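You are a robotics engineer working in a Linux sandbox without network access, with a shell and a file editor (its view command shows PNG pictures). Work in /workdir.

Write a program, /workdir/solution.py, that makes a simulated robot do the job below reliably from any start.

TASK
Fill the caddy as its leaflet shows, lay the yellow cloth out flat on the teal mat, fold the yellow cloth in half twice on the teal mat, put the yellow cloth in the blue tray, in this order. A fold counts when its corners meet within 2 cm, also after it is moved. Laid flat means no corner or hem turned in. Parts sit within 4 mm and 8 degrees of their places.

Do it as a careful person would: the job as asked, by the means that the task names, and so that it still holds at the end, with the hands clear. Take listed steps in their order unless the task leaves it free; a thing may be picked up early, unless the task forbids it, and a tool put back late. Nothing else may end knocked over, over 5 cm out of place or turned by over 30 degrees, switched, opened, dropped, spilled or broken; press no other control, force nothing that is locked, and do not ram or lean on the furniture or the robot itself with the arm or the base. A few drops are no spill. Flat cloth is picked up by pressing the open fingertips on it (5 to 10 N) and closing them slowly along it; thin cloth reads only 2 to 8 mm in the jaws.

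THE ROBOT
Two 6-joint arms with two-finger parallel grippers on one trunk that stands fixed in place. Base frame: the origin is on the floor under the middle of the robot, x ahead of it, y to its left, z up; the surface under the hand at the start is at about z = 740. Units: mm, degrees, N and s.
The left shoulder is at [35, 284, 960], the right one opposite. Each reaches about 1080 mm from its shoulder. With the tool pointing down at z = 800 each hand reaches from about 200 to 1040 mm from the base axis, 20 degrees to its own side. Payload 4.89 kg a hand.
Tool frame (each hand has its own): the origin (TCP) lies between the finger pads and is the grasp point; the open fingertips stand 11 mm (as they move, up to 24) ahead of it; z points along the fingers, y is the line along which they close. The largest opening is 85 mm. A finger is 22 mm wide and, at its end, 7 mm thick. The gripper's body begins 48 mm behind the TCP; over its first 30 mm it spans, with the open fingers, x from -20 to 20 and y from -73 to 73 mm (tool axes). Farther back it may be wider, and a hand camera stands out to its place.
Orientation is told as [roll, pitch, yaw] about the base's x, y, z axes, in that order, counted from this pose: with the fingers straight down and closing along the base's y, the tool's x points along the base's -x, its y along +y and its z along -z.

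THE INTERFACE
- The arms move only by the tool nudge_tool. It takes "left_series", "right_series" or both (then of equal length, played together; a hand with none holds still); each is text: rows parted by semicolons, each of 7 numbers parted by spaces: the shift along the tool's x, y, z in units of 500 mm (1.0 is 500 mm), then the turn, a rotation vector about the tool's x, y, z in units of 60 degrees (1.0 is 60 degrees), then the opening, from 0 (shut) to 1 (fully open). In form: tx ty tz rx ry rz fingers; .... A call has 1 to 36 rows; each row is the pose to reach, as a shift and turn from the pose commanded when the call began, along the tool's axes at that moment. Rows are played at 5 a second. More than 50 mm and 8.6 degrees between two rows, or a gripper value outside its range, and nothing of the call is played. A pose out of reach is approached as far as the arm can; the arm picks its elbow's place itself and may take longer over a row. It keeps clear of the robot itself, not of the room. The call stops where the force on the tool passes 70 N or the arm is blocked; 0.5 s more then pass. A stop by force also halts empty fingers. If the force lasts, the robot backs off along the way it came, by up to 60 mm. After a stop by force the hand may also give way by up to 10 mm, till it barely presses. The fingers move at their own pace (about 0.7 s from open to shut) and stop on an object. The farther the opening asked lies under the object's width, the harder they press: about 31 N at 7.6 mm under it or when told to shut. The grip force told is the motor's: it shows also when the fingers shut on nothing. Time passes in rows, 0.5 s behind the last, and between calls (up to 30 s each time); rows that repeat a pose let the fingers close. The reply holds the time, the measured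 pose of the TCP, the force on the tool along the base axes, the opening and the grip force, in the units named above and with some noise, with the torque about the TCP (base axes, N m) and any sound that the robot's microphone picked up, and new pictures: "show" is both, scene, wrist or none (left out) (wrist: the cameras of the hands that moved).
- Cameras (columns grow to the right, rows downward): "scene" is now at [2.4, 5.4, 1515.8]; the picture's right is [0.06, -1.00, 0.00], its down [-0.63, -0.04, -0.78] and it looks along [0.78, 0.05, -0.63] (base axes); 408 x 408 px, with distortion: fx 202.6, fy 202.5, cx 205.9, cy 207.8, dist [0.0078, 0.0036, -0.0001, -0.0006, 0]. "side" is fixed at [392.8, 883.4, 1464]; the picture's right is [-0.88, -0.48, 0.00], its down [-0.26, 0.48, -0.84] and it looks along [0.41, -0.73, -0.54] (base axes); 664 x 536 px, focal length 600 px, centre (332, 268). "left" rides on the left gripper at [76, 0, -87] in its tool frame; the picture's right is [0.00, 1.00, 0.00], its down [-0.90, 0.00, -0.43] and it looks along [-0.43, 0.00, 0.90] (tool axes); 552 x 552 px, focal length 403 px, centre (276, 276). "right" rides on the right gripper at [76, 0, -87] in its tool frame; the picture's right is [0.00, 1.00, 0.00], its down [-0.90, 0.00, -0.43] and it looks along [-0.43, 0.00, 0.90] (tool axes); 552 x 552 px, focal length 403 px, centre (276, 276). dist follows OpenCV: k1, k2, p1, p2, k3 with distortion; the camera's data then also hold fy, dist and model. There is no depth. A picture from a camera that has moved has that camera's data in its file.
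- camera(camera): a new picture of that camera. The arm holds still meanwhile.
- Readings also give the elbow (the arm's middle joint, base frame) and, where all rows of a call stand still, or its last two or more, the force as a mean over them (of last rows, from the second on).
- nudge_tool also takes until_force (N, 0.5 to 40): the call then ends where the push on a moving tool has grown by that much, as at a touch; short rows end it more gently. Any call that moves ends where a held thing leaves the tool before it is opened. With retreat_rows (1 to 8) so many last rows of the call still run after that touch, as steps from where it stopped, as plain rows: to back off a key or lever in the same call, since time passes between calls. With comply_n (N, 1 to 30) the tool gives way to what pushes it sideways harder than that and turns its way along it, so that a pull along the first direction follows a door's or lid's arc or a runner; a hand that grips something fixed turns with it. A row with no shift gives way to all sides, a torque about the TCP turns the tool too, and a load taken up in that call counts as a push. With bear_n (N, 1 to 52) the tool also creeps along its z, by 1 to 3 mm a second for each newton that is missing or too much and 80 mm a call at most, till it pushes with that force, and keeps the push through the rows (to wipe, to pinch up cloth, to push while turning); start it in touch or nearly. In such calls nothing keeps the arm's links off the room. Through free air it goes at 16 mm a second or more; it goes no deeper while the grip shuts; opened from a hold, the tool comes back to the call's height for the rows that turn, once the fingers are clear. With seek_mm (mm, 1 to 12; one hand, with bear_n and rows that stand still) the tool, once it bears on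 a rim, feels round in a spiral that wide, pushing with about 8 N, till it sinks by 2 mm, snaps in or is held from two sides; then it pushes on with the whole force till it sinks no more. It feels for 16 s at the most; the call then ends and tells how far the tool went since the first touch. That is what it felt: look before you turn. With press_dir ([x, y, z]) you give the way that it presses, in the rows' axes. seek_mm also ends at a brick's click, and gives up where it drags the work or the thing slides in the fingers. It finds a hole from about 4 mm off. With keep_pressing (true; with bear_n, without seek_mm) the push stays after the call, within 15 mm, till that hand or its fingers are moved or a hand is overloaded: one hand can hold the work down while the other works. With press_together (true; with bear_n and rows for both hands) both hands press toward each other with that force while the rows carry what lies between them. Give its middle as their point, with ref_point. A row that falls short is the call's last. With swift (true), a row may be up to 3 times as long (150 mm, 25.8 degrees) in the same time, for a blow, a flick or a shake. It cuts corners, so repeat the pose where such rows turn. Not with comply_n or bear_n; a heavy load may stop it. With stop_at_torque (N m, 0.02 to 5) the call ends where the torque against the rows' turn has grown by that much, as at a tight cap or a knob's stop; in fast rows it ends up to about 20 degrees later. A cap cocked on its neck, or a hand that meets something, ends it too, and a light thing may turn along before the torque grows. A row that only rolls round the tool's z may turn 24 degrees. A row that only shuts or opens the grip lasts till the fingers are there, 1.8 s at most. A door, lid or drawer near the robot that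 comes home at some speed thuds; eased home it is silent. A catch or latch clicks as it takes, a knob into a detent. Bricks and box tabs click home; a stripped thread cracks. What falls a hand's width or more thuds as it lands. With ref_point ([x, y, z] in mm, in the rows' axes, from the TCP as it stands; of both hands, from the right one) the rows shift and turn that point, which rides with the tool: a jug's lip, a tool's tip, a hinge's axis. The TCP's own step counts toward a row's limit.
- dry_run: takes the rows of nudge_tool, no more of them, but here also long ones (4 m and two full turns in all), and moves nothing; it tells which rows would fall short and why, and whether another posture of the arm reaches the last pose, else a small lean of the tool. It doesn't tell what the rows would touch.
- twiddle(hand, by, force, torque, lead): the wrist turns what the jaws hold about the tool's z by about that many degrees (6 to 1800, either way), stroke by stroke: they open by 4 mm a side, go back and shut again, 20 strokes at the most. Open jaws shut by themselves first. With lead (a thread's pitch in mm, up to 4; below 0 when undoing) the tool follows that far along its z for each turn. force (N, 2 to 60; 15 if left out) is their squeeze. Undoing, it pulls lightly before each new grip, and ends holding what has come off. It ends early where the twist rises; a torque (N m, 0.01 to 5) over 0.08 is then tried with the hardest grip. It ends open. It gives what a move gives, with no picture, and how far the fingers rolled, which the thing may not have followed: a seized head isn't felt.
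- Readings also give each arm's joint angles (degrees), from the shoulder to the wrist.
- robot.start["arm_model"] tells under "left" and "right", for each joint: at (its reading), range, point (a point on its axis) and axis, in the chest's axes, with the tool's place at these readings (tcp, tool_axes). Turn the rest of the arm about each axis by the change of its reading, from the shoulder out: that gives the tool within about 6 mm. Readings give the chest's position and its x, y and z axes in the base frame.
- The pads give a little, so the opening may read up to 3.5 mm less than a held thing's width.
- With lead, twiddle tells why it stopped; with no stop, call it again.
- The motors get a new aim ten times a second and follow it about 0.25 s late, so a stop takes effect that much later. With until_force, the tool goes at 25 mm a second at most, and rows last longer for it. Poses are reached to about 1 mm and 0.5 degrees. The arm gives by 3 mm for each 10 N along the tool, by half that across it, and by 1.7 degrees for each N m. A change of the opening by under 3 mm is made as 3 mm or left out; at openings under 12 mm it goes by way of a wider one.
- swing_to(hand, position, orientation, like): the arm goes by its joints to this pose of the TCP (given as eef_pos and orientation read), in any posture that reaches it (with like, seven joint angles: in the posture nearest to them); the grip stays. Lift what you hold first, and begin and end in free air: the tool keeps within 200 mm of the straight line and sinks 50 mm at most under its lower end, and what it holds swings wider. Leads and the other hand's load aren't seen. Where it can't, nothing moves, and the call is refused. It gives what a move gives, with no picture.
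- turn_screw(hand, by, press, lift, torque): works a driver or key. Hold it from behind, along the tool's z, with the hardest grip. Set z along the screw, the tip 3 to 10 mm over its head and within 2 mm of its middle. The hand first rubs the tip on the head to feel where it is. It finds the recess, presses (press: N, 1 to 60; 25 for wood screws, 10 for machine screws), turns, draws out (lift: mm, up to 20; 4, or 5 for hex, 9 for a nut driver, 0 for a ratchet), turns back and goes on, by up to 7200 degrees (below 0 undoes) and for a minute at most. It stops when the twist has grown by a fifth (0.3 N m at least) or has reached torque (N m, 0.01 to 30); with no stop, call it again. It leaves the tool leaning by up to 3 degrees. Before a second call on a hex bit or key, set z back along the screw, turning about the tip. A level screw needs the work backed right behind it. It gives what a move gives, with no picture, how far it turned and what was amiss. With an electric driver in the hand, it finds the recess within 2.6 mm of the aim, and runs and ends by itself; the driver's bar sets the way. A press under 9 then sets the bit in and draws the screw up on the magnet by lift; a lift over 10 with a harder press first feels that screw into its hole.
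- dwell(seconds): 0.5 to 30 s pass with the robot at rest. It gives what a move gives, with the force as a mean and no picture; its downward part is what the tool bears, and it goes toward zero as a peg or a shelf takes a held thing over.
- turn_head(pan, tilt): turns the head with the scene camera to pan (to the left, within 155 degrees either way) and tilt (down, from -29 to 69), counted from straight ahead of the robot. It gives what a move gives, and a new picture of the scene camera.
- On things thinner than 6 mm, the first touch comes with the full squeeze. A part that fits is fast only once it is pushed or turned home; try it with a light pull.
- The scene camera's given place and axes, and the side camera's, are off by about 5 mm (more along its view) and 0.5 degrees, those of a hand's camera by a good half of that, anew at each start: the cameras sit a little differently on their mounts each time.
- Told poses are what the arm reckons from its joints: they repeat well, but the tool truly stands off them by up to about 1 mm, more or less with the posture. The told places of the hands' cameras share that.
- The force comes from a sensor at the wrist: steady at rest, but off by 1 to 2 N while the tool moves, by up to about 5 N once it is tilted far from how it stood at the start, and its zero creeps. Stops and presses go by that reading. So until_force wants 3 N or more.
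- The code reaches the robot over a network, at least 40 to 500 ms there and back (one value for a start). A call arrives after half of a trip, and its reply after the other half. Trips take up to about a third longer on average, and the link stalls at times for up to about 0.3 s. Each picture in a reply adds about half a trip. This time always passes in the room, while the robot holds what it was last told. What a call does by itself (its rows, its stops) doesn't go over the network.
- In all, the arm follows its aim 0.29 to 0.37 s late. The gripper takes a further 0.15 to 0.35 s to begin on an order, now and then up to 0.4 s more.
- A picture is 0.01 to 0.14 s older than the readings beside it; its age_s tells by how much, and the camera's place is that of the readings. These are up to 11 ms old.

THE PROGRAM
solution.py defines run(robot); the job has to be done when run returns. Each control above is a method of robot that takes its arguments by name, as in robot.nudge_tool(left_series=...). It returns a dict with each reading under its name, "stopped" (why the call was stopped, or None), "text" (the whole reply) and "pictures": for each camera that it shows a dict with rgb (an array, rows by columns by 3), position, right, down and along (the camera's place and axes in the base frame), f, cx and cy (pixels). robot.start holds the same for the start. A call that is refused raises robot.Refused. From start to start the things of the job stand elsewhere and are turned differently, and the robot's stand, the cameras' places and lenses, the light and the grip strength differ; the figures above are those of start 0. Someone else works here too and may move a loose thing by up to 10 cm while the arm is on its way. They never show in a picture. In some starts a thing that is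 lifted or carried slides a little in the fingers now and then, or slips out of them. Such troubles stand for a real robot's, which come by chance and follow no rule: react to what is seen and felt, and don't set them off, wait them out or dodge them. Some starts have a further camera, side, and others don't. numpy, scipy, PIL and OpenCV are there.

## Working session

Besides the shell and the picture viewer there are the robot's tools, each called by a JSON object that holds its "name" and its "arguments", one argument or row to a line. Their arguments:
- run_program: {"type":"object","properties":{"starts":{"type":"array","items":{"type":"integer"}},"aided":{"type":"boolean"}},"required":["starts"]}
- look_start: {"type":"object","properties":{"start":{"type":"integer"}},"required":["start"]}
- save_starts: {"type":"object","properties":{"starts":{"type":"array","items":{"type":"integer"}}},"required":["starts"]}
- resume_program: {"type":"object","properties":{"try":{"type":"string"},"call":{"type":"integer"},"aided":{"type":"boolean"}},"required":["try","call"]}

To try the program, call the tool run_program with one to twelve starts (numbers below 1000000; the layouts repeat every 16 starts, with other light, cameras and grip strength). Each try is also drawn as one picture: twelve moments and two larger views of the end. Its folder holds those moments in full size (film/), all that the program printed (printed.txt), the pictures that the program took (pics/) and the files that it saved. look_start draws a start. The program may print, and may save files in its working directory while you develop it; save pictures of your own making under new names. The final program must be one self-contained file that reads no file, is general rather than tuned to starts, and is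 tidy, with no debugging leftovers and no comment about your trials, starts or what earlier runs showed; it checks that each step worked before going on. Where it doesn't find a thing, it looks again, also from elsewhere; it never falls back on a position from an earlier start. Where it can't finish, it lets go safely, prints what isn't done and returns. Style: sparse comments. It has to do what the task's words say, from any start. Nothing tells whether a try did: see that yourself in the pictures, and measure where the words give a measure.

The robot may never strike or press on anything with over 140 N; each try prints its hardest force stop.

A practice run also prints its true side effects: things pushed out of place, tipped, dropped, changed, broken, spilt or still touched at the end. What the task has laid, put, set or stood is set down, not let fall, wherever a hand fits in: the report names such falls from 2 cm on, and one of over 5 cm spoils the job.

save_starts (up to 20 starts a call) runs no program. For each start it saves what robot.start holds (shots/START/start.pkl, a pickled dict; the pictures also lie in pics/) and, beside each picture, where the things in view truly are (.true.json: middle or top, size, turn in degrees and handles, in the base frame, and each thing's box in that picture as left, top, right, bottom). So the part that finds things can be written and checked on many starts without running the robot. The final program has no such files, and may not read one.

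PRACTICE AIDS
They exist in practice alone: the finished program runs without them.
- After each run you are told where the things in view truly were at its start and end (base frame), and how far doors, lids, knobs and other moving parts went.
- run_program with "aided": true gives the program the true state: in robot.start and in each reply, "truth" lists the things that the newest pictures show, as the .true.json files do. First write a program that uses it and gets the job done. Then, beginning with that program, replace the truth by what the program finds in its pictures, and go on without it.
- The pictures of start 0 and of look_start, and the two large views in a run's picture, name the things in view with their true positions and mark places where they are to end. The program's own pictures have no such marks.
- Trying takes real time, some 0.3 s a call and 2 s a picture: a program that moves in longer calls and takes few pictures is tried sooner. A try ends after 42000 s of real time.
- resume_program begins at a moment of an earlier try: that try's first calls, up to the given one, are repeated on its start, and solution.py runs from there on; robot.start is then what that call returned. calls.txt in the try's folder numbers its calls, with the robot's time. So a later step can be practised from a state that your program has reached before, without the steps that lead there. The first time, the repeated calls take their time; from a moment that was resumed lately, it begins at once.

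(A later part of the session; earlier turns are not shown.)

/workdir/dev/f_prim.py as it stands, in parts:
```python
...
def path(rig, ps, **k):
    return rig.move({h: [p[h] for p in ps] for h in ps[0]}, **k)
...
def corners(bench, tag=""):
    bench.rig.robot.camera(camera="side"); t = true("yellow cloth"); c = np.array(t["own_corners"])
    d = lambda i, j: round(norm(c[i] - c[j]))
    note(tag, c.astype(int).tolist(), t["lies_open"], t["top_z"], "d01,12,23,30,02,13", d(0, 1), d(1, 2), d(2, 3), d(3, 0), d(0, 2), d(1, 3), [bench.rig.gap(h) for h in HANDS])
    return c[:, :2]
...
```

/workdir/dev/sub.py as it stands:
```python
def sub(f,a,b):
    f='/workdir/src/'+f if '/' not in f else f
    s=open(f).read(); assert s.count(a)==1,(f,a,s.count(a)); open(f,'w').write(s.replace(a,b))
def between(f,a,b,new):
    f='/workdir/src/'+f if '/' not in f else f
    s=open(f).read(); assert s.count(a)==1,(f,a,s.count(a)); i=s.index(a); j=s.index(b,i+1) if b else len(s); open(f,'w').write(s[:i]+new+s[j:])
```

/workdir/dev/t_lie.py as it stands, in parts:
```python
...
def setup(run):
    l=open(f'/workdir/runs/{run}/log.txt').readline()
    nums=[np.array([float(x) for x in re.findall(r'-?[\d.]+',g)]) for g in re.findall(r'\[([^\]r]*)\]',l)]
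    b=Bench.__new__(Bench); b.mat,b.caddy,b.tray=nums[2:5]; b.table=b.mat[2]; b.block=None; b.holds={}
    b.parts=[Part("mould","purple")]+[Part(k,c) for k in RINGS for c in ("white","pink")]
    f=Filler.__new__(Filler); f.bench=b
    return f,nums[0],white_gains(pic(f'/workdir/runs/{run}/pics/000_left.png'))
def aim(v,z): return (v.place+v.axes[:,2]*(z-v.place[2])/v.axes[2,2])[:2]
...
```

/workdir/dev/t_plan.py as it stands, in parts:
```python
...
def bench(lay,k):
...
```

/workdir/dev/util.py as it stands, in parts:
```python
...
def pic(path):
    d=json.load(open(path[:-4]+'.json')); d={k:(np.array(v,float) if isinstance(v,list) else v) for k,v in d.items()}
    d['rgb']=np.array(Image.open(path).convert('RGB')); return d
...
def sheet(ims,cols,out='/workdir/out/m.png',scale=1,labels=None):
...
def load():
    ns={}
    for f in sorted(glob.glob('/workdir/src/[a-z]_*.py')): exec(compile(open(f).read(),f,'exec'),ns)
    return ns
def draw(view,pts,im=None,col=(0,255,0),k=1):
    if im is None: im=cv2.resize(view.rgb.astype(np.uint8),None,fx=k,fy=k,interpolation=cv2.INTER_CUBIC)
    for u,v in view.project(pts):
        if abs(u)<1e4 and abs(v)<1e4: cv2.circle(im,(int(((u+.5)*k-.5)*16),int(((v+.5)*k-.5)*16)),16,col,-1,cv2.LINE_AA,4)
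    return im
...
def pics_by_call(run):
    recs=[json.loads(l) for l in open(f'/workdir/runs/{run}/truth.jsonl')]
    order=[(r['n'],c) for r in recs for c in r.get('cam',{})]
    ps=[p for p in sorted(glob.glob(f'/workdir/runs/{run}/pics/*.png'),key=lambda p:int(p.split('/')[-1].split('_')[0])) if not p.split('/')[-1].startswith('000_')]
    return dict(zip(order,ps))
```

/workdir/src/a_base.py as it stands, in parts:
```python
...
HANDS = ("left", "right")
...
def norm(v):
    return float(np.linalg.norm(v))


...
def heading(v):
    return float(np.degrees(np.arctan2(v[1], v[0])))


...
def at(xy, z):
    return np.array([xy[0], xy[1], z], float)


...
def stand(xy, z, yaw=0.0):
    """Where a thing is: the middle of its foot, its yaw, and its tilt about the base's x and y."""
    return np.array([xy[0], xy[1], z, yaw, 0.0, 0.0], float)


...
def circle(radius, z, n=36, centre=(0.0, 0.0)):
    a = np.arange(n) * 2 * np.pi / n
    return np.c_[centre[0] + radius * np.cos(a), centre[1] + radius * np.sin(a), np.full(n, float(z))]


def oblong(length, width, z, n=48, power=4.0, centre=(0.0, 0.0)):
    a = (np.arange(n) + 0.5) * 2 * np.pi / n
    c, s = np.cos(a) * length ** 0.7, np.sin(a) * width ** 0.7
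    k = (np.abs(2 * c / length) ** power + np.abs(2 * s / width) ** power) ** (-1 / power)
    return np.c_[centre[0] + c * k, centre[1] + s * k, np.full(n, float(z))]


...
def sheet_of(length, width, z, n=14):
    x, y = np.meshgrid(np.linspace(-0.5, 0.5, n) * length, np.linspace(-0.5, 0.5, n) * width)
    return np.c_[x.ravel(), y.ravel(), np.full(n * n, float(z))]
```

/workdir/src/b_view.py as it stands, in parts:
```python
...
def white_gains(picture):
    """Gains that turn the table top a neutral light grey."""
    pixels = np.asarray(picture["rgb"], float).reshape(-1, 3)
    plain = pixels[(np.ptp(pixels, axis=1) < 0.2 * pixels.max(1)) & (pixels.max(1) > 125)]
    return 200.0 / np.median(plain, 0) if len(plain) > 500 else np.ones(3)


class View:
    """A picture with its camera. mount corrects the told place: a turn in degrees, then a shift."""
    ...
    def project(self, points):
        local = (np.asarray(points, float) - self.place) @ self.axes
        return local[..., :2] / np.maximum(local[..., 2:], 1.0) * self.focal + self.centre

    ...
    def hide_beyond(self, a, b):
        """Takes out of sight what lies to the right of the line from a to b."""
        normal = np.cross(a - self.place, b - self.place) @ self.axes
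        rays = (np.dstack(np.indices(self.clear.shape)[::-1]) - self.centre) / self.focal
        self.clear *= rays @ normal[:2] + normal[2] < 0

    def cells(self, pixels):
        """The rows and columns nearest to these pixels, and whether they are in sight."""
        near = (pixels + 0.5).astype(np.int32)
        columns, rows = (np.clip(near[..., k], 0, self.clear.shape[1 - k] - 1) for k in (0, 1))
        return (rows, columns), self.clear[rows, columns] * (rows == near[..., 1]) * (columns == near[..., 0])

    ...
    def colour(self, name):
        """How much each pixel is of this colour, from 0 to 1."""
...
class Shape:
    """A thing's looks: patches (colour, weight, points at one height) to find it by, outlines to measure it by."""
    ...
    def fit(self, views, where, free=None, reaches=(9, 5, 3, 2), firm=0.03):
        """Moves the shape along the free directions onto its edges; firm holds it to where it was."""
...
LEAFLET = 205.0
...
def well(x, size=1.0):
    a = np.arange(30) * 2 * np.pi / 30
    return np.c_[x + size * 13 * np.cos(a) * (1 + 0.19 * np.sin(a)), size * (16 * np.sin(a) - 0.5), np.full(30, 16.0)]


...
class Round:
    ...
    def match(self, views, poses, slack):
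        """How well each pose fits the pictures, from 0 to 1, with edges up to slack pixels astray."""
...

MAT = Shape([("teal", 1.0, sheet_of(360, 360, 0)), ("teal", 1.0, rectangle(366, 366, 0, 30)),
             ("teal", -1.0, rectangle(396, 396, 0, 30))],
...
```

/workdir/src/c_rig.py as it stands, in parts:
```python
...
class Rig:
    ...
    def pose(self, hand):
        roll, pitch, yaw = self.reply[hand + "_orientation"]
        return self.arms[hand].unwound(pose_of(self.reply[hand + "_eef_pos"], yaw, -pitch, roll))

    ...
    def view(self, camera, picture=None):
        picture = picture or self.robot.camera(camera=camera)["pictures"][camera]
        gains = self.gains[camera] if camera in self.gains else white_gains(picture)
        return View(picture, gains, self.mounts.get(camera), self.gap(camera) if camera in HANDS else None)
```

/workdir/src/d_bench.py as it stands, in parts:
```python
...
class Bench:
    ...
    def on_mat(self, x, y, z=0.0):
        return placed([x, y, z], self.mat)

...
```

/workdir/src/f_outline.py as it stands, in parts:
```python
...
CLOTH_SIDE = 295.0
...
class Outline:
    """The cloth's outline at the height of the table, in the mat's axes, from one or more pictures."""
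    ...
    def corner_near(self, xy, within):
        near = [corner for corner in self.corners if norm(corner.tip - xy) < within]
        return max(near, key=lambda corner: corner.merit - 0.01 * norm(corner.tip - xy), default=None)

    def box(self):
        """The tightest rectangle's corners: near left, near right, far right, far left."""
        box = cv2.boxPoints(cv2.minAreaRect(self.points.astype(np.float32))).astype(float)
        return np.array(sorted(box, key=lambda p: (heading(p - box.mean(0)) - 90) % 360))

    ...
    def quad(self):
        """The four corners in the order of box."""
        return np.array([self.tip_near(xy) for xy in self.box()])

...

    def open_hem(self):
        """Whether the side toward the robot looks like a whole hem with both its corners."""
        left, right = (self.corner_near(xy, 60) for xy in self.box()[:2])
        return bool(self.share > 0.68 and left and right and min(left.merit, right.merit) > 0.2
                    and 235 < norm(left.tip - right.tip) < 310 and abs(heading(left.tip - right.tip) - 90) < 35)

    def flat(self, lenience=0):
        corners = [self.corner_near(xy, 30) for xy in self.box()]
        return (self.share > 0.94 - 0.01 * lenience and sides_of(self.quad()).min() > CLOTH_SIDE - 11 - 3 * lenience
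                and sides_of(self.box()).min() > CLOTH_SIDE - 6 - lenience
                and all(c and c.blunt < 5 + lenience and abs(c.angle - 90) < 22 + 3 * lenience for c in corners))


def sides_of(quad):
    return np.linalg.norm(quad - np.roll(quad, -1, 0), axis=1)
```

View /workdir/out/m.png

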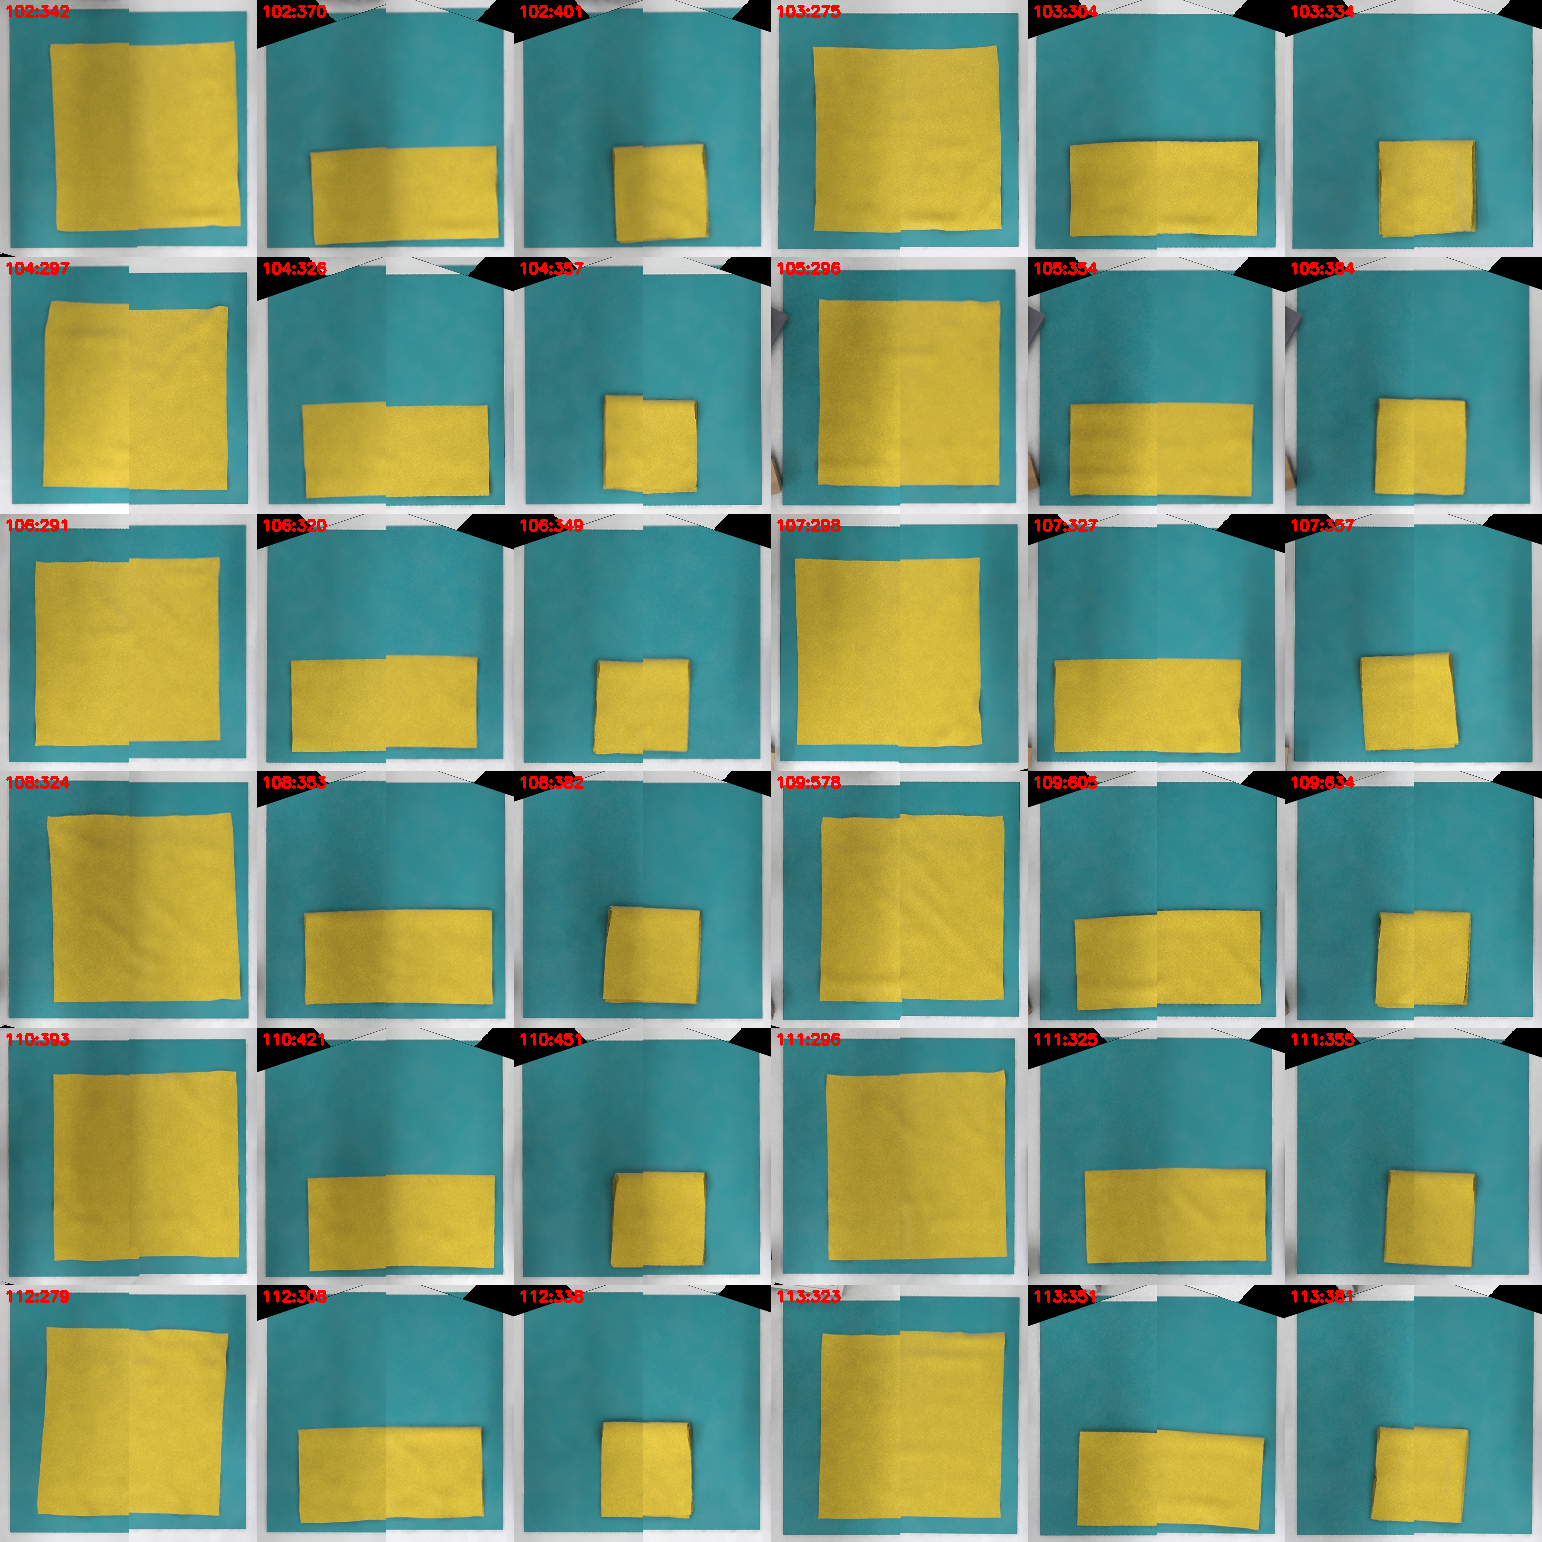

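```bash
cd /workdir/dev; python3 - <<'E'
from util import *
d='/workdir/runs/075_start109'
ps=sorted(glob.glob(d+'/pics/*.png'),key=lambda p:int(p.split('/')[-1].split('_')[0]))
print(len(ps),[p.split('/')[-1][:5] for p in ps])
sel=[p for p in ps if 130<int(p.split('/')[-1][:3])<580]
sheet(sel,9,scale=.32,labels=[p.split('/')[-1][:5] for p in sel])
E
```

```text
106 ['000_s', '000_l', '000_r', '000_s', '004_l', '006_l', '009_l', '011_l', '015_l', '019_r', '022_r', '026_r', '029_r', '031_r', '035_l', '039_l', '048_l', '054_l', '057_l', '065_l', '071_l', '073_l', '081_l', '087_l', '089_l', '097_l', '102_l', '105_l', '112_l', '117_l', '120_l', '127_l', '132_l', '135_l', '142_l', '147_l', '151_r', '153_r', '155_r', '170_l', '179_l', '186_l', '194_l', '208_r', '212_r', '220_r', '229_r', '237_r', '245_r', '256_l', '259_l', '267_l', '285_r', '293_r', '300_r', '307_r', '318_l', '321_l', '330_l', '347_r', '355_r', '364_r', '378_l', '386_l', '403_r', '412_r', '420_r', '434_r', '436_r', '438_r', '450_l', '459_l', '465_l', '473_l', '487_r', '490_r', '498_r', '512_l', '520_l', '529_l', '545_r', '552_l', '553_r', '560_l', '561_r', '578_l', '579_r', '586_l', '587_r', '598_l', '599_r', '605_l', '606_r', '615_l', '616_r', '627_l', '628_r', '634_l', '635_r', '646_l', '647_r', '654_l', '655_r', '666_r', '674_r', '676_r']
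```

View /workdir/out/m.png

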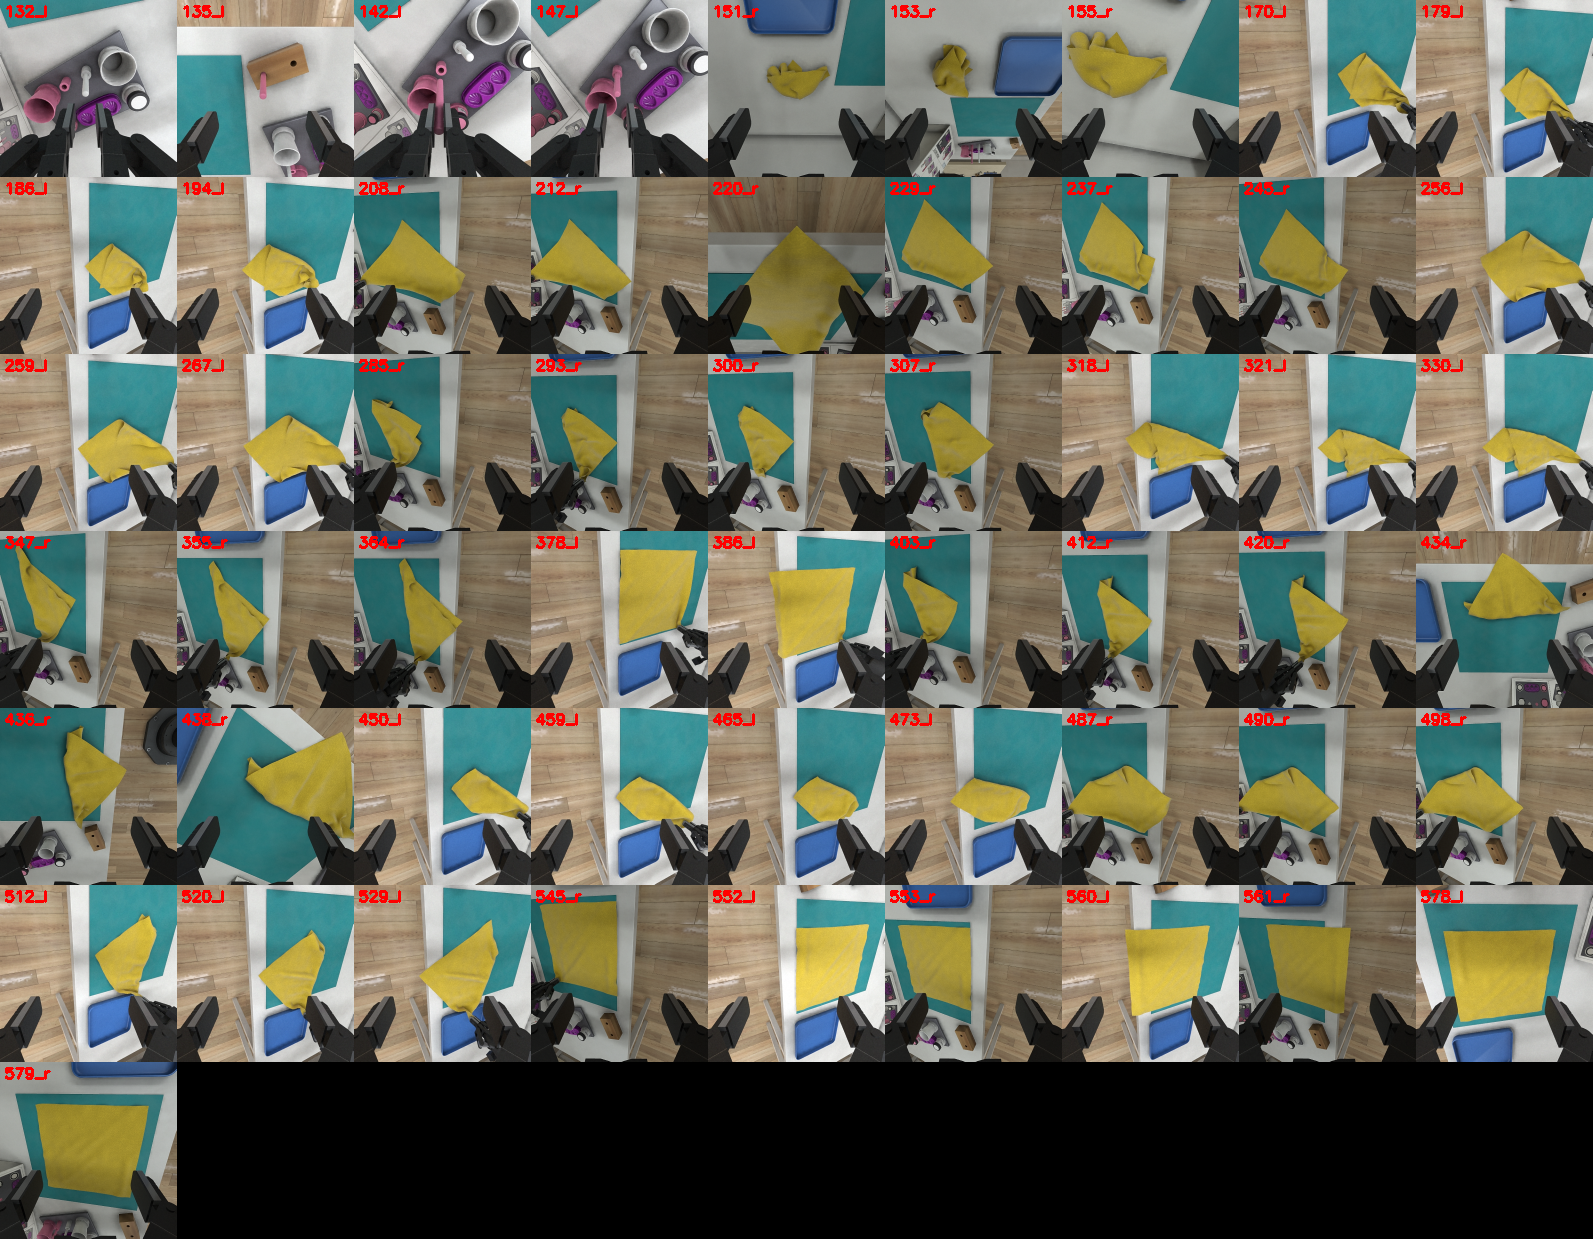

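```bash
cd /workdir/dev; python3 - <<'E'
from util import *
import types
N=load(); globals().update(N)
np.set_printoptions(suppress=True,precision=1)
b=types.SimpleNamespace(mat=stand((820,100),740))
p=pic('/workdir/runs/075_start109/pics/378_left.png'); g=white_gains(pic('/workdir/runs/075_start109/pics/000_left.png'))
v=View(p,g,np.zeros(6),85.)
o=Outline(b,[v],np.array([-120,-30.]))
print(o.share,o.whole,o.cut.sum(),o.open_hem(),o.box())
for c in o.corners: print(c.tip,round(c.angle),round(c.blunt),c.runs,round(c.merit,2))
print(o.points[o.cut][[0,-1]] if o.cut.any() else '')
E
grep -h '@trailed' ../runs/0[4-7]*/log.txt | awk '{print $5,$7}' | awk '$1>0.6' | sort -n | tr '\n' ';'
```

```text
0.9944958345303074 False 70 False [[-196.7  111.3]
 [-196.5 -184.5]
 [ 111.4 -184.2]
 [ 111.2  111.5]]
[ 92.3 111.3] 95 1 [np.int64(150), np.int64(150)] 1.0
[-193.5 -184.5] 92 2 [np.int64(150), np.int64(150)] 1.0
[[  66.1 -182.4]
 [-193.    36.9]]
0.61 False;0.61 False;0.61 False;0.61 False;0.61 False;0.61 False;0.61 False;0.62 False;0.62 False;0.62 False;0.63 False;0.63 False;0.63 False;0.63 False;0.63 False;0.64 False;0.64 False;0.64 False;0.64 False;0.64 False;0.64 False;0.64 False;0.64 False;0.64 False;0.65 False;0.65 False;0.65 False;0.65 False;0.65 False;0.65 False;0.65 False;0.66 False;0.66 False;0.66 False;0.66 False;0.67 False;0.67 False;0.67 False;0.67 False;0.68 False;0.68 False;0.68 False;0.68 False;0.69 False;0.69 False;0.7 False;0.7 False;0.7 False;0.7 False;0.7 False;0.7 False;0.71 False;0.71 False;0.71 False;0.71 False;0.72 False;0.72 False;0.72 False;0.72 False;0.72 False;0.72 False;0.72 False;0.73 False;0.73 False;0.73 False;0.73 False;0.74 False;0.75 False;0.75 False;0.75 True;0.77 False;0.77 False;0.77 False;0.78 False;0.78 False;0.78 True;0.8 False;0.81 False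;0.82 False;0.82 False;0.82 False;0.83 False;0.85 False;0.85 False;0.85 False;0.86 False;0.86 False;0.86 False;0.87 False;0.88 False;0.88 False;0.89 False;0.89 False;0.89 False;0.89 False;0.89 True;0.89 True;0.89 True;0.89 True;0.9 False;0.9 False;0.9 False;0.9 False;0.9 True;0.9 True;0.91 False;0.91 False;0.91 False;0.91 True;0.91 True;0.92 False;0.92 True;0.92 True;0.93 False;0.93 False;0.93 True;0.94 False;0.94 False;0.94 False;0.94 True;0.94 True;0.94 True;0.94 True;0.95 False;0.95 False;0.95 True;0.95 True;0.95 True;0.96 False;0.96 True;0.96 True;0.96 True;0.97 False;0.97 True;0.97 True;0.97 True;0.97 True;0.97 True;0.97 True;0.97 True;0.98 True;0.98 True;0.98 True;0.98 True;0.98 True;0.98 True;0.98 True;0.98 True;0.98 True;0.98 True;0.98 True;0.98 True;0.99 False;0.99 False;0.99 True;0.99 True;0.99 True;0.99 True;0.99 True;0.99 True;0.99 True;0.99 True;0.99 True;0.99 True;0.99 True;0.99 True;0.99 True;0.99 True;0.99 True;0.99 True;0.99 True;0.99 True;0.99 True;0.99 True;0.99 True;0.99 True;0.99 True;0.99 True;0.99 True;0.99 True;0.99 True;1.0 True;1.0 True;1.0 True;1.0 True;1.0 True;1.0 True;1.0 True;1.0 True;1.0 True;1.0 True;1.0 True;1.0 True;1.0 True;1.0 True;1.0 True;1.0 True;1.0 True;1.0 True;1.0 True;1.0 True;1.0 True;1.0 True;1.01 True;1.01 True;1.01 True;1.01 True;1.01 True;1.11 True;
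```

```bash
cd /workdir/dev; python3 - <<'E'
from util import *
import re,os
ims=[];lab=[]
for f in sorted(glob.glob('/workdir/runs/0[4-7]*/log.txt')):
    for l in open(f):
        m=re.match(r'\[(\d+) .*@trailed ([\d.]+) (\S+) False',l)
        if m and float(m[2])>=0.9:
            p=os.path.dirname(f)+f'/o_{int(m[1]):04d}.jpg'
            if os.path.exists(p): ims.append(p); lab.append(f.split('/')[-2].replace('start','')+f' {m[1]} {m[2]}')
print(len(ims)); sheet(ims,6,scale=.55,labels=lab)
E
```

```text
19
```

View /workdir/out/m.png

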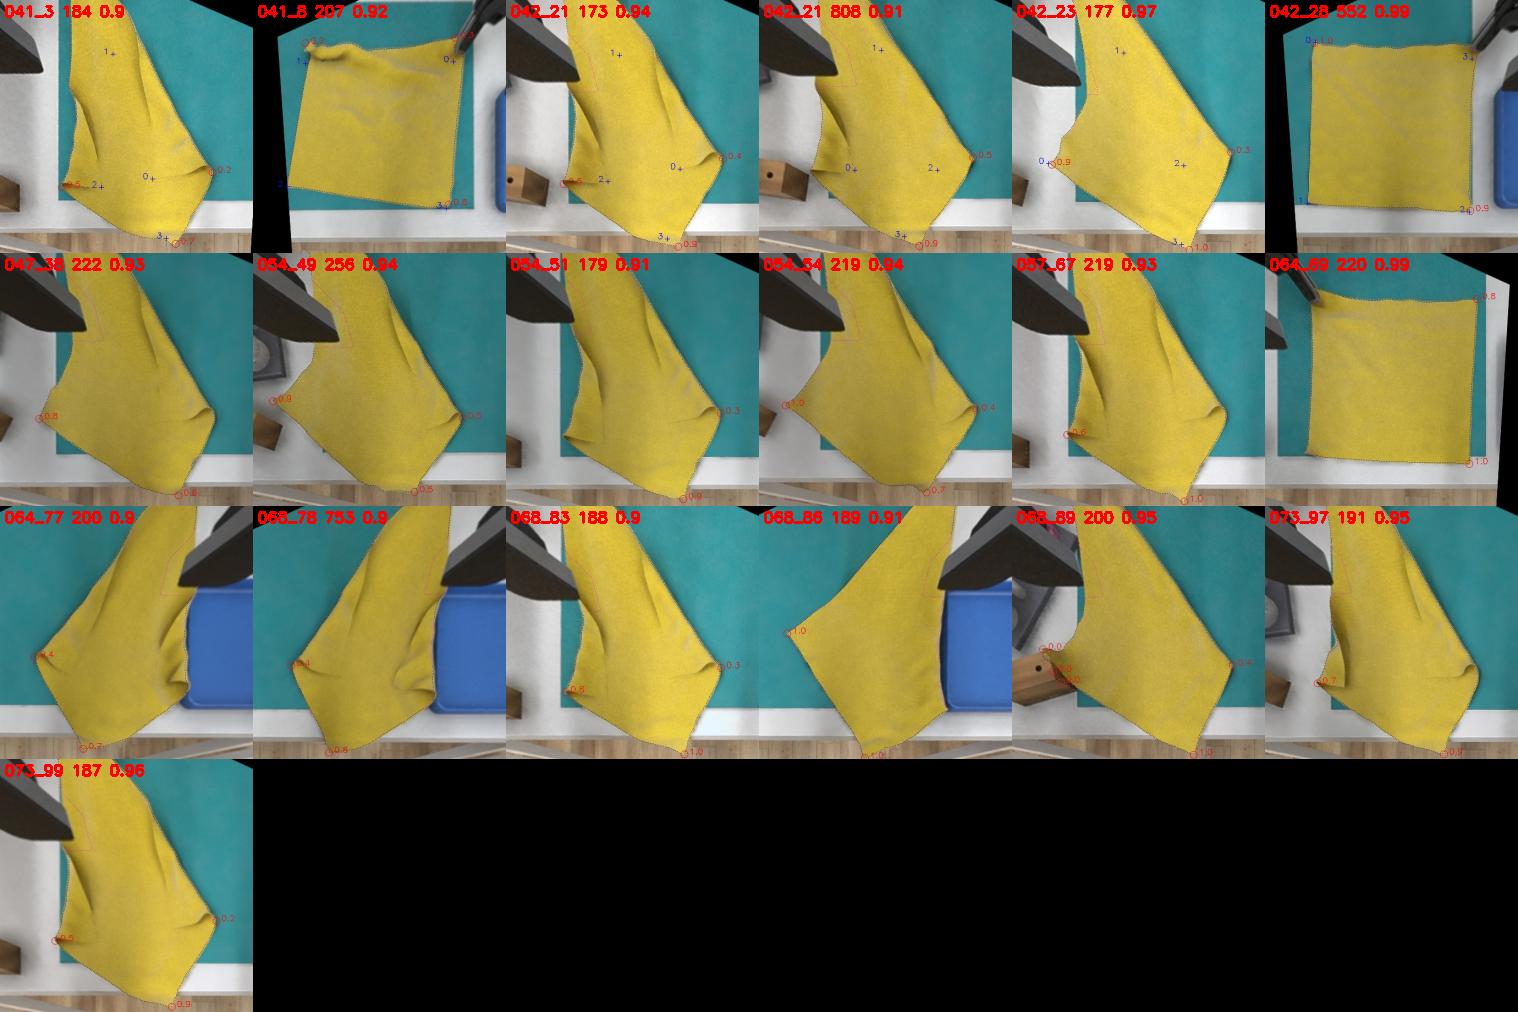

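```bash
cd /workdir/dev; python3 - <<'E'
from sub import *
between('f_outline.py','''    def open_hem(self):''','''    def flat(self''','''    def open_hem(self):
        """Whether the side toward the robot looks like a whole hem with both its corners."""
        box = self.box()
        if self.share > 0.9 and np.abs(self.quad() - box)[:2].max() < 10 and sides_of(box).max() < CLOTH_SIDE + 25:
            return abs(heading(box[0] - box[1]) - 90) < 35
        left, right = (self.corner_near(xy, 60) for xy in box[:2])
        return bool(self.share > 0.68 and left and right and min(left.merit, right.merit) > 0.2
                    and 235 < norm(left.tip - right.tip) < 310 and abs(heading(left.tip - right.tip) - 90) < 35)

''')
import glob,re
for f in sorted(glob.glob('/workdir/runs/0*/log.txt')):
    n=f.split('/')[-2]
    if n[:3] not in('041','042','047','054','057','064','068','073'): continue
    last='';out=[]
    for l in open(f):
        if ' bring ' in l: last=' '.join(l.split()[4:6])
        if 'LOST' in l: out.append('LOST '+last)
        if 'SETBACK' in l: out.append(l.split('SETBACK')[1].split('|')[0].strip().replace('the cloth ','')[:22]+'@'+l.split()[0][1:])
    if out: print(n,out)
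E
```

```text
041_start1 ['the arm falls short@408', 'has slipped from the f@540']
041_start11 ['the arm falls short@183', 'the arm falls short@209', 'the arm falls short@233', 'the arm falls short@258', 'the arm falls short@285', 'the arm falls short@312', 'the arm falls short@338', 'the arm falls short@362', 'the arm falls short@387']
041_start12 ['the arm falls short@139', 'the arm falls short@157', 'the arm falls short@214', 'the arm falls short@273', 'the arm falls short@334', 'the arm falls short@354', 'stopped in row 8 (righ@372']
041_start14 ['the arm falls short@175']
041_start15 ['the arm falls short@132']
041_start6 ['the arm falls short@192', 'the arm falls short@214']
042_start17 ['the fingers shut on no@149', 'AGAIN@442', 'does not open out@734']
042_start18 ['LOST pink cup', 'AGAIN@379']
042_start19 ['AGAIN@417', 'the fingers shut on no@432', 'does not open out@732', 'the layers have shifte@980']
042_start21 ['AGAIN@406', 'does not open out@677']
042_start22 ['LOST purple mould']
042_start23 ['AGAIN@412', 'the fingers shut on no@428']
042_start26 ['AGAIN@407', 'has slipped from the f@461', 'the arm falls short@734', 'the fingers shut on no@754']
042_start28 ['AGAIN@395', 'row 2 steps farther th@459']
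042_start29 ['the arm falls short@186', 'the layers have shifte@581']
042_start30 ['AGAIN@382', 'the arm falls short@443', 'has slipped from the f@490', 'the arm falls short@556', 'has slipped from the f@764', 'has slipped from the f@798', 'has slipped from the f@832', 'has slipped from the f@875']
042_start31 ['AGAIN@536']
047_start35 ['LOST white cup']
047_start37 ['LOST pink cup']
047_start38 ['LOST white cup', 'LOST white cup', 'LOST pink cup', 'LOST pink cup', 'LOST pink cup', 'the arm falls short@227']
047_start40 ['the layers have shifte@366', 'the arm falls short@425']
047_start41 ['LOST white cup', 'LOST pink cup']
054_start44 ['LOST purple mould', 'LOST white pot']
054_start46 ['the arm falls short@177']
054_start49 ['the fingers shut on no@148', 'the arm falls short@207', 'the arm falls short@268']
054_start54 ['the arm falls short@170', 'the arm falls short@224', 'the arm falls short@279', 'the arm falls short@340', 'the layers have shifte@551']
057_start56 ['the fingers shut on no@132']
057_start61 ['LOST white cup']
057_start62 ['LOST white cup']
057_start64 ['has slipped from the f@158']
057_start65 ['LOST purple mould']
057_start67 ['LOST pink pot']
064_start59 ['does not open out@390', 'the fingers shut on no@407']
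064_start68 ['LOST purple mould']
064_start70 ['LOST up pink']
064_start72 ['the fingers shut on no@135']
064_start74 ['LOST white rod']
068_start78 ['LOST pink rod', 'the hem cannot be take@427', 'the fingers shut on no@441', 'does not open out@672']
068_start79 ['stopped in row 8 (left@325', 'is not where it was@499']
068_start81 ['LOST white cup', 'does not open out@399']
068_start83 ['stopped in row 8 (left@270', 'stopped in row 8 (left@310']
068_start89 ['LOST pink cup']
073_start90 ['LOST purple mould', 'LOST purple mould']
073_start91 ['the arm falls short@249']
073_start92 ['stopped in row 27 (rig@138']
073_start93 ['LOST pink pot']
```

```bash
cd /workdir/dev; cat f_slip.py f_fill.py; cat t_lie.py | head -40; cat t_plan.py | head -40; grep -n -m3 "" ../runs/073_start90/log.txt | cut -c1-400
```

```text
_carry = Filler.carry; _done = {}; _rng = np.random.default_rng(); DROPS = {"mould": 1, "pot": 1, "cup": 1, "rod": 1}
def _true_of(part):
    return next((t for t in _STATE["truth"] if (t["name"].startswith(part.colour) or part.kind == "mould") and part.kind in t["name"] and "block" not in t["name"]), None)
def _slip(self, hold, goal):
    bench, rig, part, hand = self.bench, self.rig, hold.part, hold.hand
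    if _done.get(part.name, 0) < DROPS[part.kind] and (np.abs(own_axes(goal, bench.caddy)) < (130, 100)).all() and not hold.lost():
        _done[part.name] = _done.get(part.name, 0) + 1
        path = [rig.pose(hand)] + bench.route(hand, goal, rig.gap(hand), part, hold.load())
        rows = [p for a, b in zip(path, path[1:]) for p in np.linspace(a, b, int(max(norm((b - a)[:3]) / 24, np.abs((b - a)[3:]).sum() / 7.5)) + 2)[1:]]
        n = len(rows); k0 = int(_rng.integers(max(n - 8, 0), n - 1) if _rng.random() < 0.55 and n > 2 else _rng.integers(0, n))
        rows = (rows + rows[-1:] * 3)[:k0 + 4]
        rig.play({hand: [(p, rig.gaps[hand] if k < k0 else hold.clasp.width + 8) for k, p in enumerate(rows)]})
        note("DROPPED", part.name, k0, n); return not hold.lost()
    return _carry(self, hold, goal)
Filler.carry = _slip
_locate = Round.locate
_stray = Filler.spot_stray
def _spot(self, part, xy):
    def locate(*a):
        r = _locate(part.round, *a); t = _true_of(part)
        note("truth", t and (t["centre"], t["tilt"]), "off", t and round(norm(r[0][:3] - t["centre"]), 1), "tilt", round(np.degrees(np.arccos(r[0][5]))))
        return r
    part.round.locate = locate
    return _stray(self, part, xy)
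Filler.spot_stray = _spot
_search = Bench.search
def _few(self, name, finder, first, hands=HANDS):
    count = itertools.count()
    def limited(view, xy):
        if next(count) >= 4: raise Trouble("search cut short: " + name)
        return finder(view, xy)
    return _search(self, name, limited, first, hands)
Bench.search = _few
_bring = Filler.bring; _tries = {}
def _goes_on(self, part):
    if part not in self.bench.parts: return
    try:
        _tries[part.name] = _tries.get(part.name, 0) + 1
        if _tries[part.name] > 10: raise Trouble("too many tries")
        _bring(self, part)
    except Trouble as e:
        t = _true_of(part); note("GIVEN UP", part.name, e, t and (t["centre"], t["tilt"], t["yaw"])); self.let_go()
        part.seated = True; part.body = (lambda b: lambda: b)(part.body())
Filler.bring = _goes_on
def run(robot):
    try:
        bench = Bench(Spy(robot))
        views = bench.survey()
        note(bench.rig.mounts, bench.mat, bench.caddy, bench.tray, bench.edge)
        Filler(bench).run(views)
        bench.park("left")
        note("DONE")
    except Exception:
        note(_tb.format_exc()); print(_tb.format_exc()[-300:])
import sys,json,pickle,re,time; sys.path.insert(0,'/workdir/dev')
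from util import *
N=load(); globals().update(N); N['note']=lambda *a,**k: N.__setitem__('last',a)
np.set_printoptions(precision=1,suppress=True,linewidth=200)
def setup(run):
    l=open(f'/workdir/runs/{run}/log.txt').readline()
    nums=[np.array([float(x) for x in re.findall(r'-?[\d.]+',g)]) for g in re.findall(r'\[([^\]r]*)\]',l)]
    b=Bench.__new__(Bench); b.mat,b.caddy,b.tray=nums[2:5]; b.table=b.mat[2]; b.block=None; b.holds={}
    b.parts=[Part("mould","purple")]+[Part(k,c) for k in RINGS for c in ("white","pink")]
    f=Filler.__new__(Filler); f.bench=b
    return f,nums[0],white_gains(pic(f'/workdir/runs/{run}/pics/000_left.png'))
def aim(v,z): return (v.place+v.axes[:,2]*(z-v.place[2])/v.axes[2,2])[:2]
if __name__=='__main__':
    ims=[]
    for run,ks in (('047_start37',('115','117','122','124')),('047_start41',('147','149','151','153'))):
        f,m,g=setup(run)
        for k in ks:
            v=View(pic(f'/workdir/runs/{run}/pics/{k}_left.png'),g,m,85); p=f.bench.parts[4]; t=time.time()
            sh=lying_shape('cup','pink'); c=list(sh.candidates([v],at(aim(v,740),740),220,lambda g:f.open_ground(p,g)))
            w=f.spot_fallen(p,v,aim(v,740)); print(run,k,[round(float(s),2) for _,s in c],w,round(time.time()-t,1),round(N['last'][1][0],2))
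            ims.append(draw(v,placed(sh.top,c[0][0] if w is None else w)))
    sheet(ims,4,scale=.55)
from t_lie import *
def bench(lay,k):
    class Rb: start=pickle.load(open(f'/workdir/shots/{lay}/start.pkl','rb'))
    b=Bench(Rb); T=truth(lay); f=Filler(b); y0=T['teal mat']['top'][1]
    b.mat=stand((820,y0),740); b.tray=stand((730,y0-335),740); b.edge=-240.
    b.caddy=stand(T["pouring caddy"]["centre"],740,T["pouring caddy"]["yaw"]); b.block=stand(T["rod block"]["centre"],740,T["rod block"]["yaw"])
    for i,p in enumerate(b.parts):
        t=next(t for n,t in T.items() if (n.startswith(p.colour) or p.kind=='mould') and p.kind in n and 'block' not in n)
        p.where,p.seated=(f.seat_of(p),True) if i<k else (stand(t['centre'],745 if p.kind=='rod' else 742,t['yaw']*(p.kind=='mould')),False)
    return f,b,b.parts[k]
def plan(f,p):
    t=time.time()
    for moved,hand,goals,cl,to_seat in f.moves(p):
        pl=f.plan(hand,moved,goals,cl)
        if pl: return moved.name,hand,to_seat,tuple(np.round(pl[1]).tolist()),moved.grasp(moved.where,pl[2],pl[1]),round(time.time()-t,1)
    return None,round(time.time()-t,1)
if __name__=='__main__':
  if len(sys.argv)>1:
    for a in sys.argv[2:]:
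        s,n=map(int,a.split(':')); run=f'{sys.argv[1]}_start{s}'
        l=next(l for l in open(f'/workdir/runs/{run}/log.txt') if l.startswith(f'[{n} ') and 'found' in l); w=l.split('found ')[1].split()
        k=['purple mould','white pot','pink pot','white cup','pink cup','white rod','pink rod'].index(' '.join(w[:2]))
        f,b,p=bench(s%16,k); b0=setup(run)[0].bench; b.caddy,b.mat,b.table=b0.caddy,b0.mat,b0.table; f.move_caddy(b.caddy)
        p.where=np.array([float(x) for x in re.findall(r'-?[\d.]+',l.split('[')[2])]); p.stray=True
        print(a,p.where,plan(f,p))
  else:
    for lay in range(16):
        print(lay,end=' ')
        for k in range(7):
            f,b,p=bench(lay,k); r=plan(f,p); print('NONE' if r[0] is None else f"{r[1][0]}{'S' if r[2] else 'm'}{r[3][5]:.0f}{'!'*(r[0]!=p.name)}",end=' ')
        print()
1:[24 60s 42r] {'left': [-0.2, -0 , -0.1, 3.4, -0.9, 3.3], 'right': [-0.1, -0.2, -0.4, -3.9, -3 , -5.2]} [820 0.4 741.3 0.1 0 0 ] [911.7 379.5 741.3 262.8 0 0 ] [729.3 -334.7 741.3 0.1 0 0 ] -240.5 | 
2:[27 65s 47r] bring purple mould left True (46.0, 5.0, 11.5, 17.0, 0.0, 0, 0.0, 19) 413 443 [623.8 -84.1 743.3 233.3 0 0 ] | 
3:[29 70s 50r] seen [-0.1 -0.4 0 -0.7] | 
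```

```bash
cd /workdir/dev; python3 - <<'E'
from sub import *
sub('b_view.py','''MAT = Shape([("teal", 1.0, sheet_of(360''','''class Slab:
    """The looks of the mould in any attitude. Its pose is its middle and a rotation vector."""

    RIMS = np.vstack([oblong(101.5, 46.2, z) for z in (-7.7, 7.7)])
    WAYS = circle(1, 0, 24)[:, :2]

    def extents(self, view):
        """How far the largest purple patch reaches each way, and whether that end of it is in sight."""
        mask = cv2.morphologyEx(np.uint8(view.colour("purple") * view.clear > 0.5), cv2.MORPH_OPEN,
                                cv2.getStructuringElement(cv2.MORPH_ELLIPSE, (15, 15)))
        contours = cv2.findContours(mask, cv2.RETR_EXTERNAL, cv2.CHAIN_APPROX_NONE)[0]
        patch = max(contours, key=cv2.contourArea, default=np.zeros((1, 1, 2), np.int32))
        along = patch[:, 0] @ self.WAYS.T
        return along.max(0), view.cells(patch[along.argmax(0), 0] + 5 * self.WAYS)[1] * (cv2.contourArea(patch) > 700)

    def locate(self, views, centre, *_):
        """The pose that fits best, and how well."""
        extents, seen = np.hstack([self.extents(view) for view in views])

        def errors(pose):
            rims = Rotation.from_rotvec(pose[3:], degrees=True).apply(self.RIMS) + pose[:3]
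            return (np.hstack([(view.project(rims) @ self.WAYS.T).max(0) for view in views]) - extents) * seen

        turns = Rotation.from_euler("xz", list(itertools.product((0, 60, -60), (0, 60, 120))), degrees=True)
        fits = [least_squares(errors, np.r_[centre, start], loss="soft_l1") for start in turns.as_rotvec(degrees=True)]
        best = min((least_squares(errors, fit.x, loss="cauchy") for fit in fits), key=lambda fit: fit.cost)
        return best.x, float(np.mean(seen * (np.abs(best.fun) < 2.5)))


MAT = Shape([("teal", 1.0, sheet_of(360''')
E
cat > t_slab.py <<'E'
from t_lie import *
def mounts(run):
    l=open(f'/workdir/runs/{run}/log.txt').readline()
    nums=[np.array([float(x) for x in re.findall(r'-?[\d.]+',g)]) for g in re.findall(r'\[([^\]r]*)\]',l)]
    return dict(left=nums[0],right=nums[1])
def views_of(run,calls):
    P=pics_by_call(run); M=mounts(run); f=setup(run)[0]; V=[]
    for (n,c),p in P.items():
        if n in calls and c in HANDS:
            v=View(pic(p),white_gains(pic(f'/workdir/runs/{run}/pics/000_{c}.png')),M[c],85.); v.hide_beyond(*(f.bench.on_mat(LEAFLET-3,y) for y in (0,100))); V.append(v)
    return V
if __name__=='__main__':
    run='073_start90'; print([k for k in pics_by_call(run)][:70])
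    ims=[]
    for calls in (range(54,61),range(159,166),range(13,22)):
        V=[v for v in views_of(run,calls) if Slab().extents(v)[1].any()][:3]; t=time.time()
        p,s=Slab().locate(V,at(aim(V[0],740),740)); R=Rotation.from_rotvec(p[3:],degrees=True)
        print(len(V),p[:3],R.as_euler('xyz',degrees=True),round(s,2),round(time.time()-t,1))
        for v in (V*3)[:3]:
            im=draw(v,R.apply(Slab.RIMS)+p[:3],k=2); c=(v.project(p[:3])*2).astype(int).clip(150,954); ims.append(im[c[1]-150:c[1]+150,c[0]-150:c[0]+150])
    sheet(ims,3)
E
python3 t_slab.py
```

```text
[(3, 'left'), (5, 'left'), (7, 'left'), (9, 'left'), (12, 'left'), (15, 'right'), (17, 'right'), (20, 'right'), (22, 'right'), (24, 'right'), (27, 'left'), (29, 'left'), (38, 'left'), (41, 'right'), (47, 'left'), (49, 'left'), (51, 'left'), (54, 'left'), (56, 'left'), (58, 'left'), (60, 'left'), (68, 'left'), (70, 'left'), (72, 'left'), (75, 'left'), (77, 'left'), (79, 'left'), (81, 'left'), (89, 'left'), (91, 'left'), (93, 'left'), (96, 'left'), (98, 'left'), (100, 'left'), (102, 'left'), (110, 'left'), (112, 'left'), (114, 'left'), (117, 'left'), (119, 'left'), (121, 'left'), (123, 'left'), (131, 'left'), (133, 'left'), (135, 'left'), (138, 'left'), (140, 'left'), (142, 'left'), (144, 'left'), (152, 'right'), (159, 'left'), (161, 'left'), (163, 'left'), (166, 'left'), (173, 'left'), (175, 'left'), (177, 'left'), (182, 'left'), (184, 'left'), (186, 'left'), (194, 'left'), (198, 'left'), (202, 'left'), (206, 'left'), (210, 'left'), (218, 'left'), (221, 'right')]
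3 [733.3 -26.5 764.7] [106.9  -4.4  57.8] 0.72 0.2
3 [748.3 -35.3 750.5] [ 3.1  1.9 58.1] 0.92 0.2
3 [616.5 -90.4 740.3] [ 14.1 -14.2  47.4] 0.53 0.3
```

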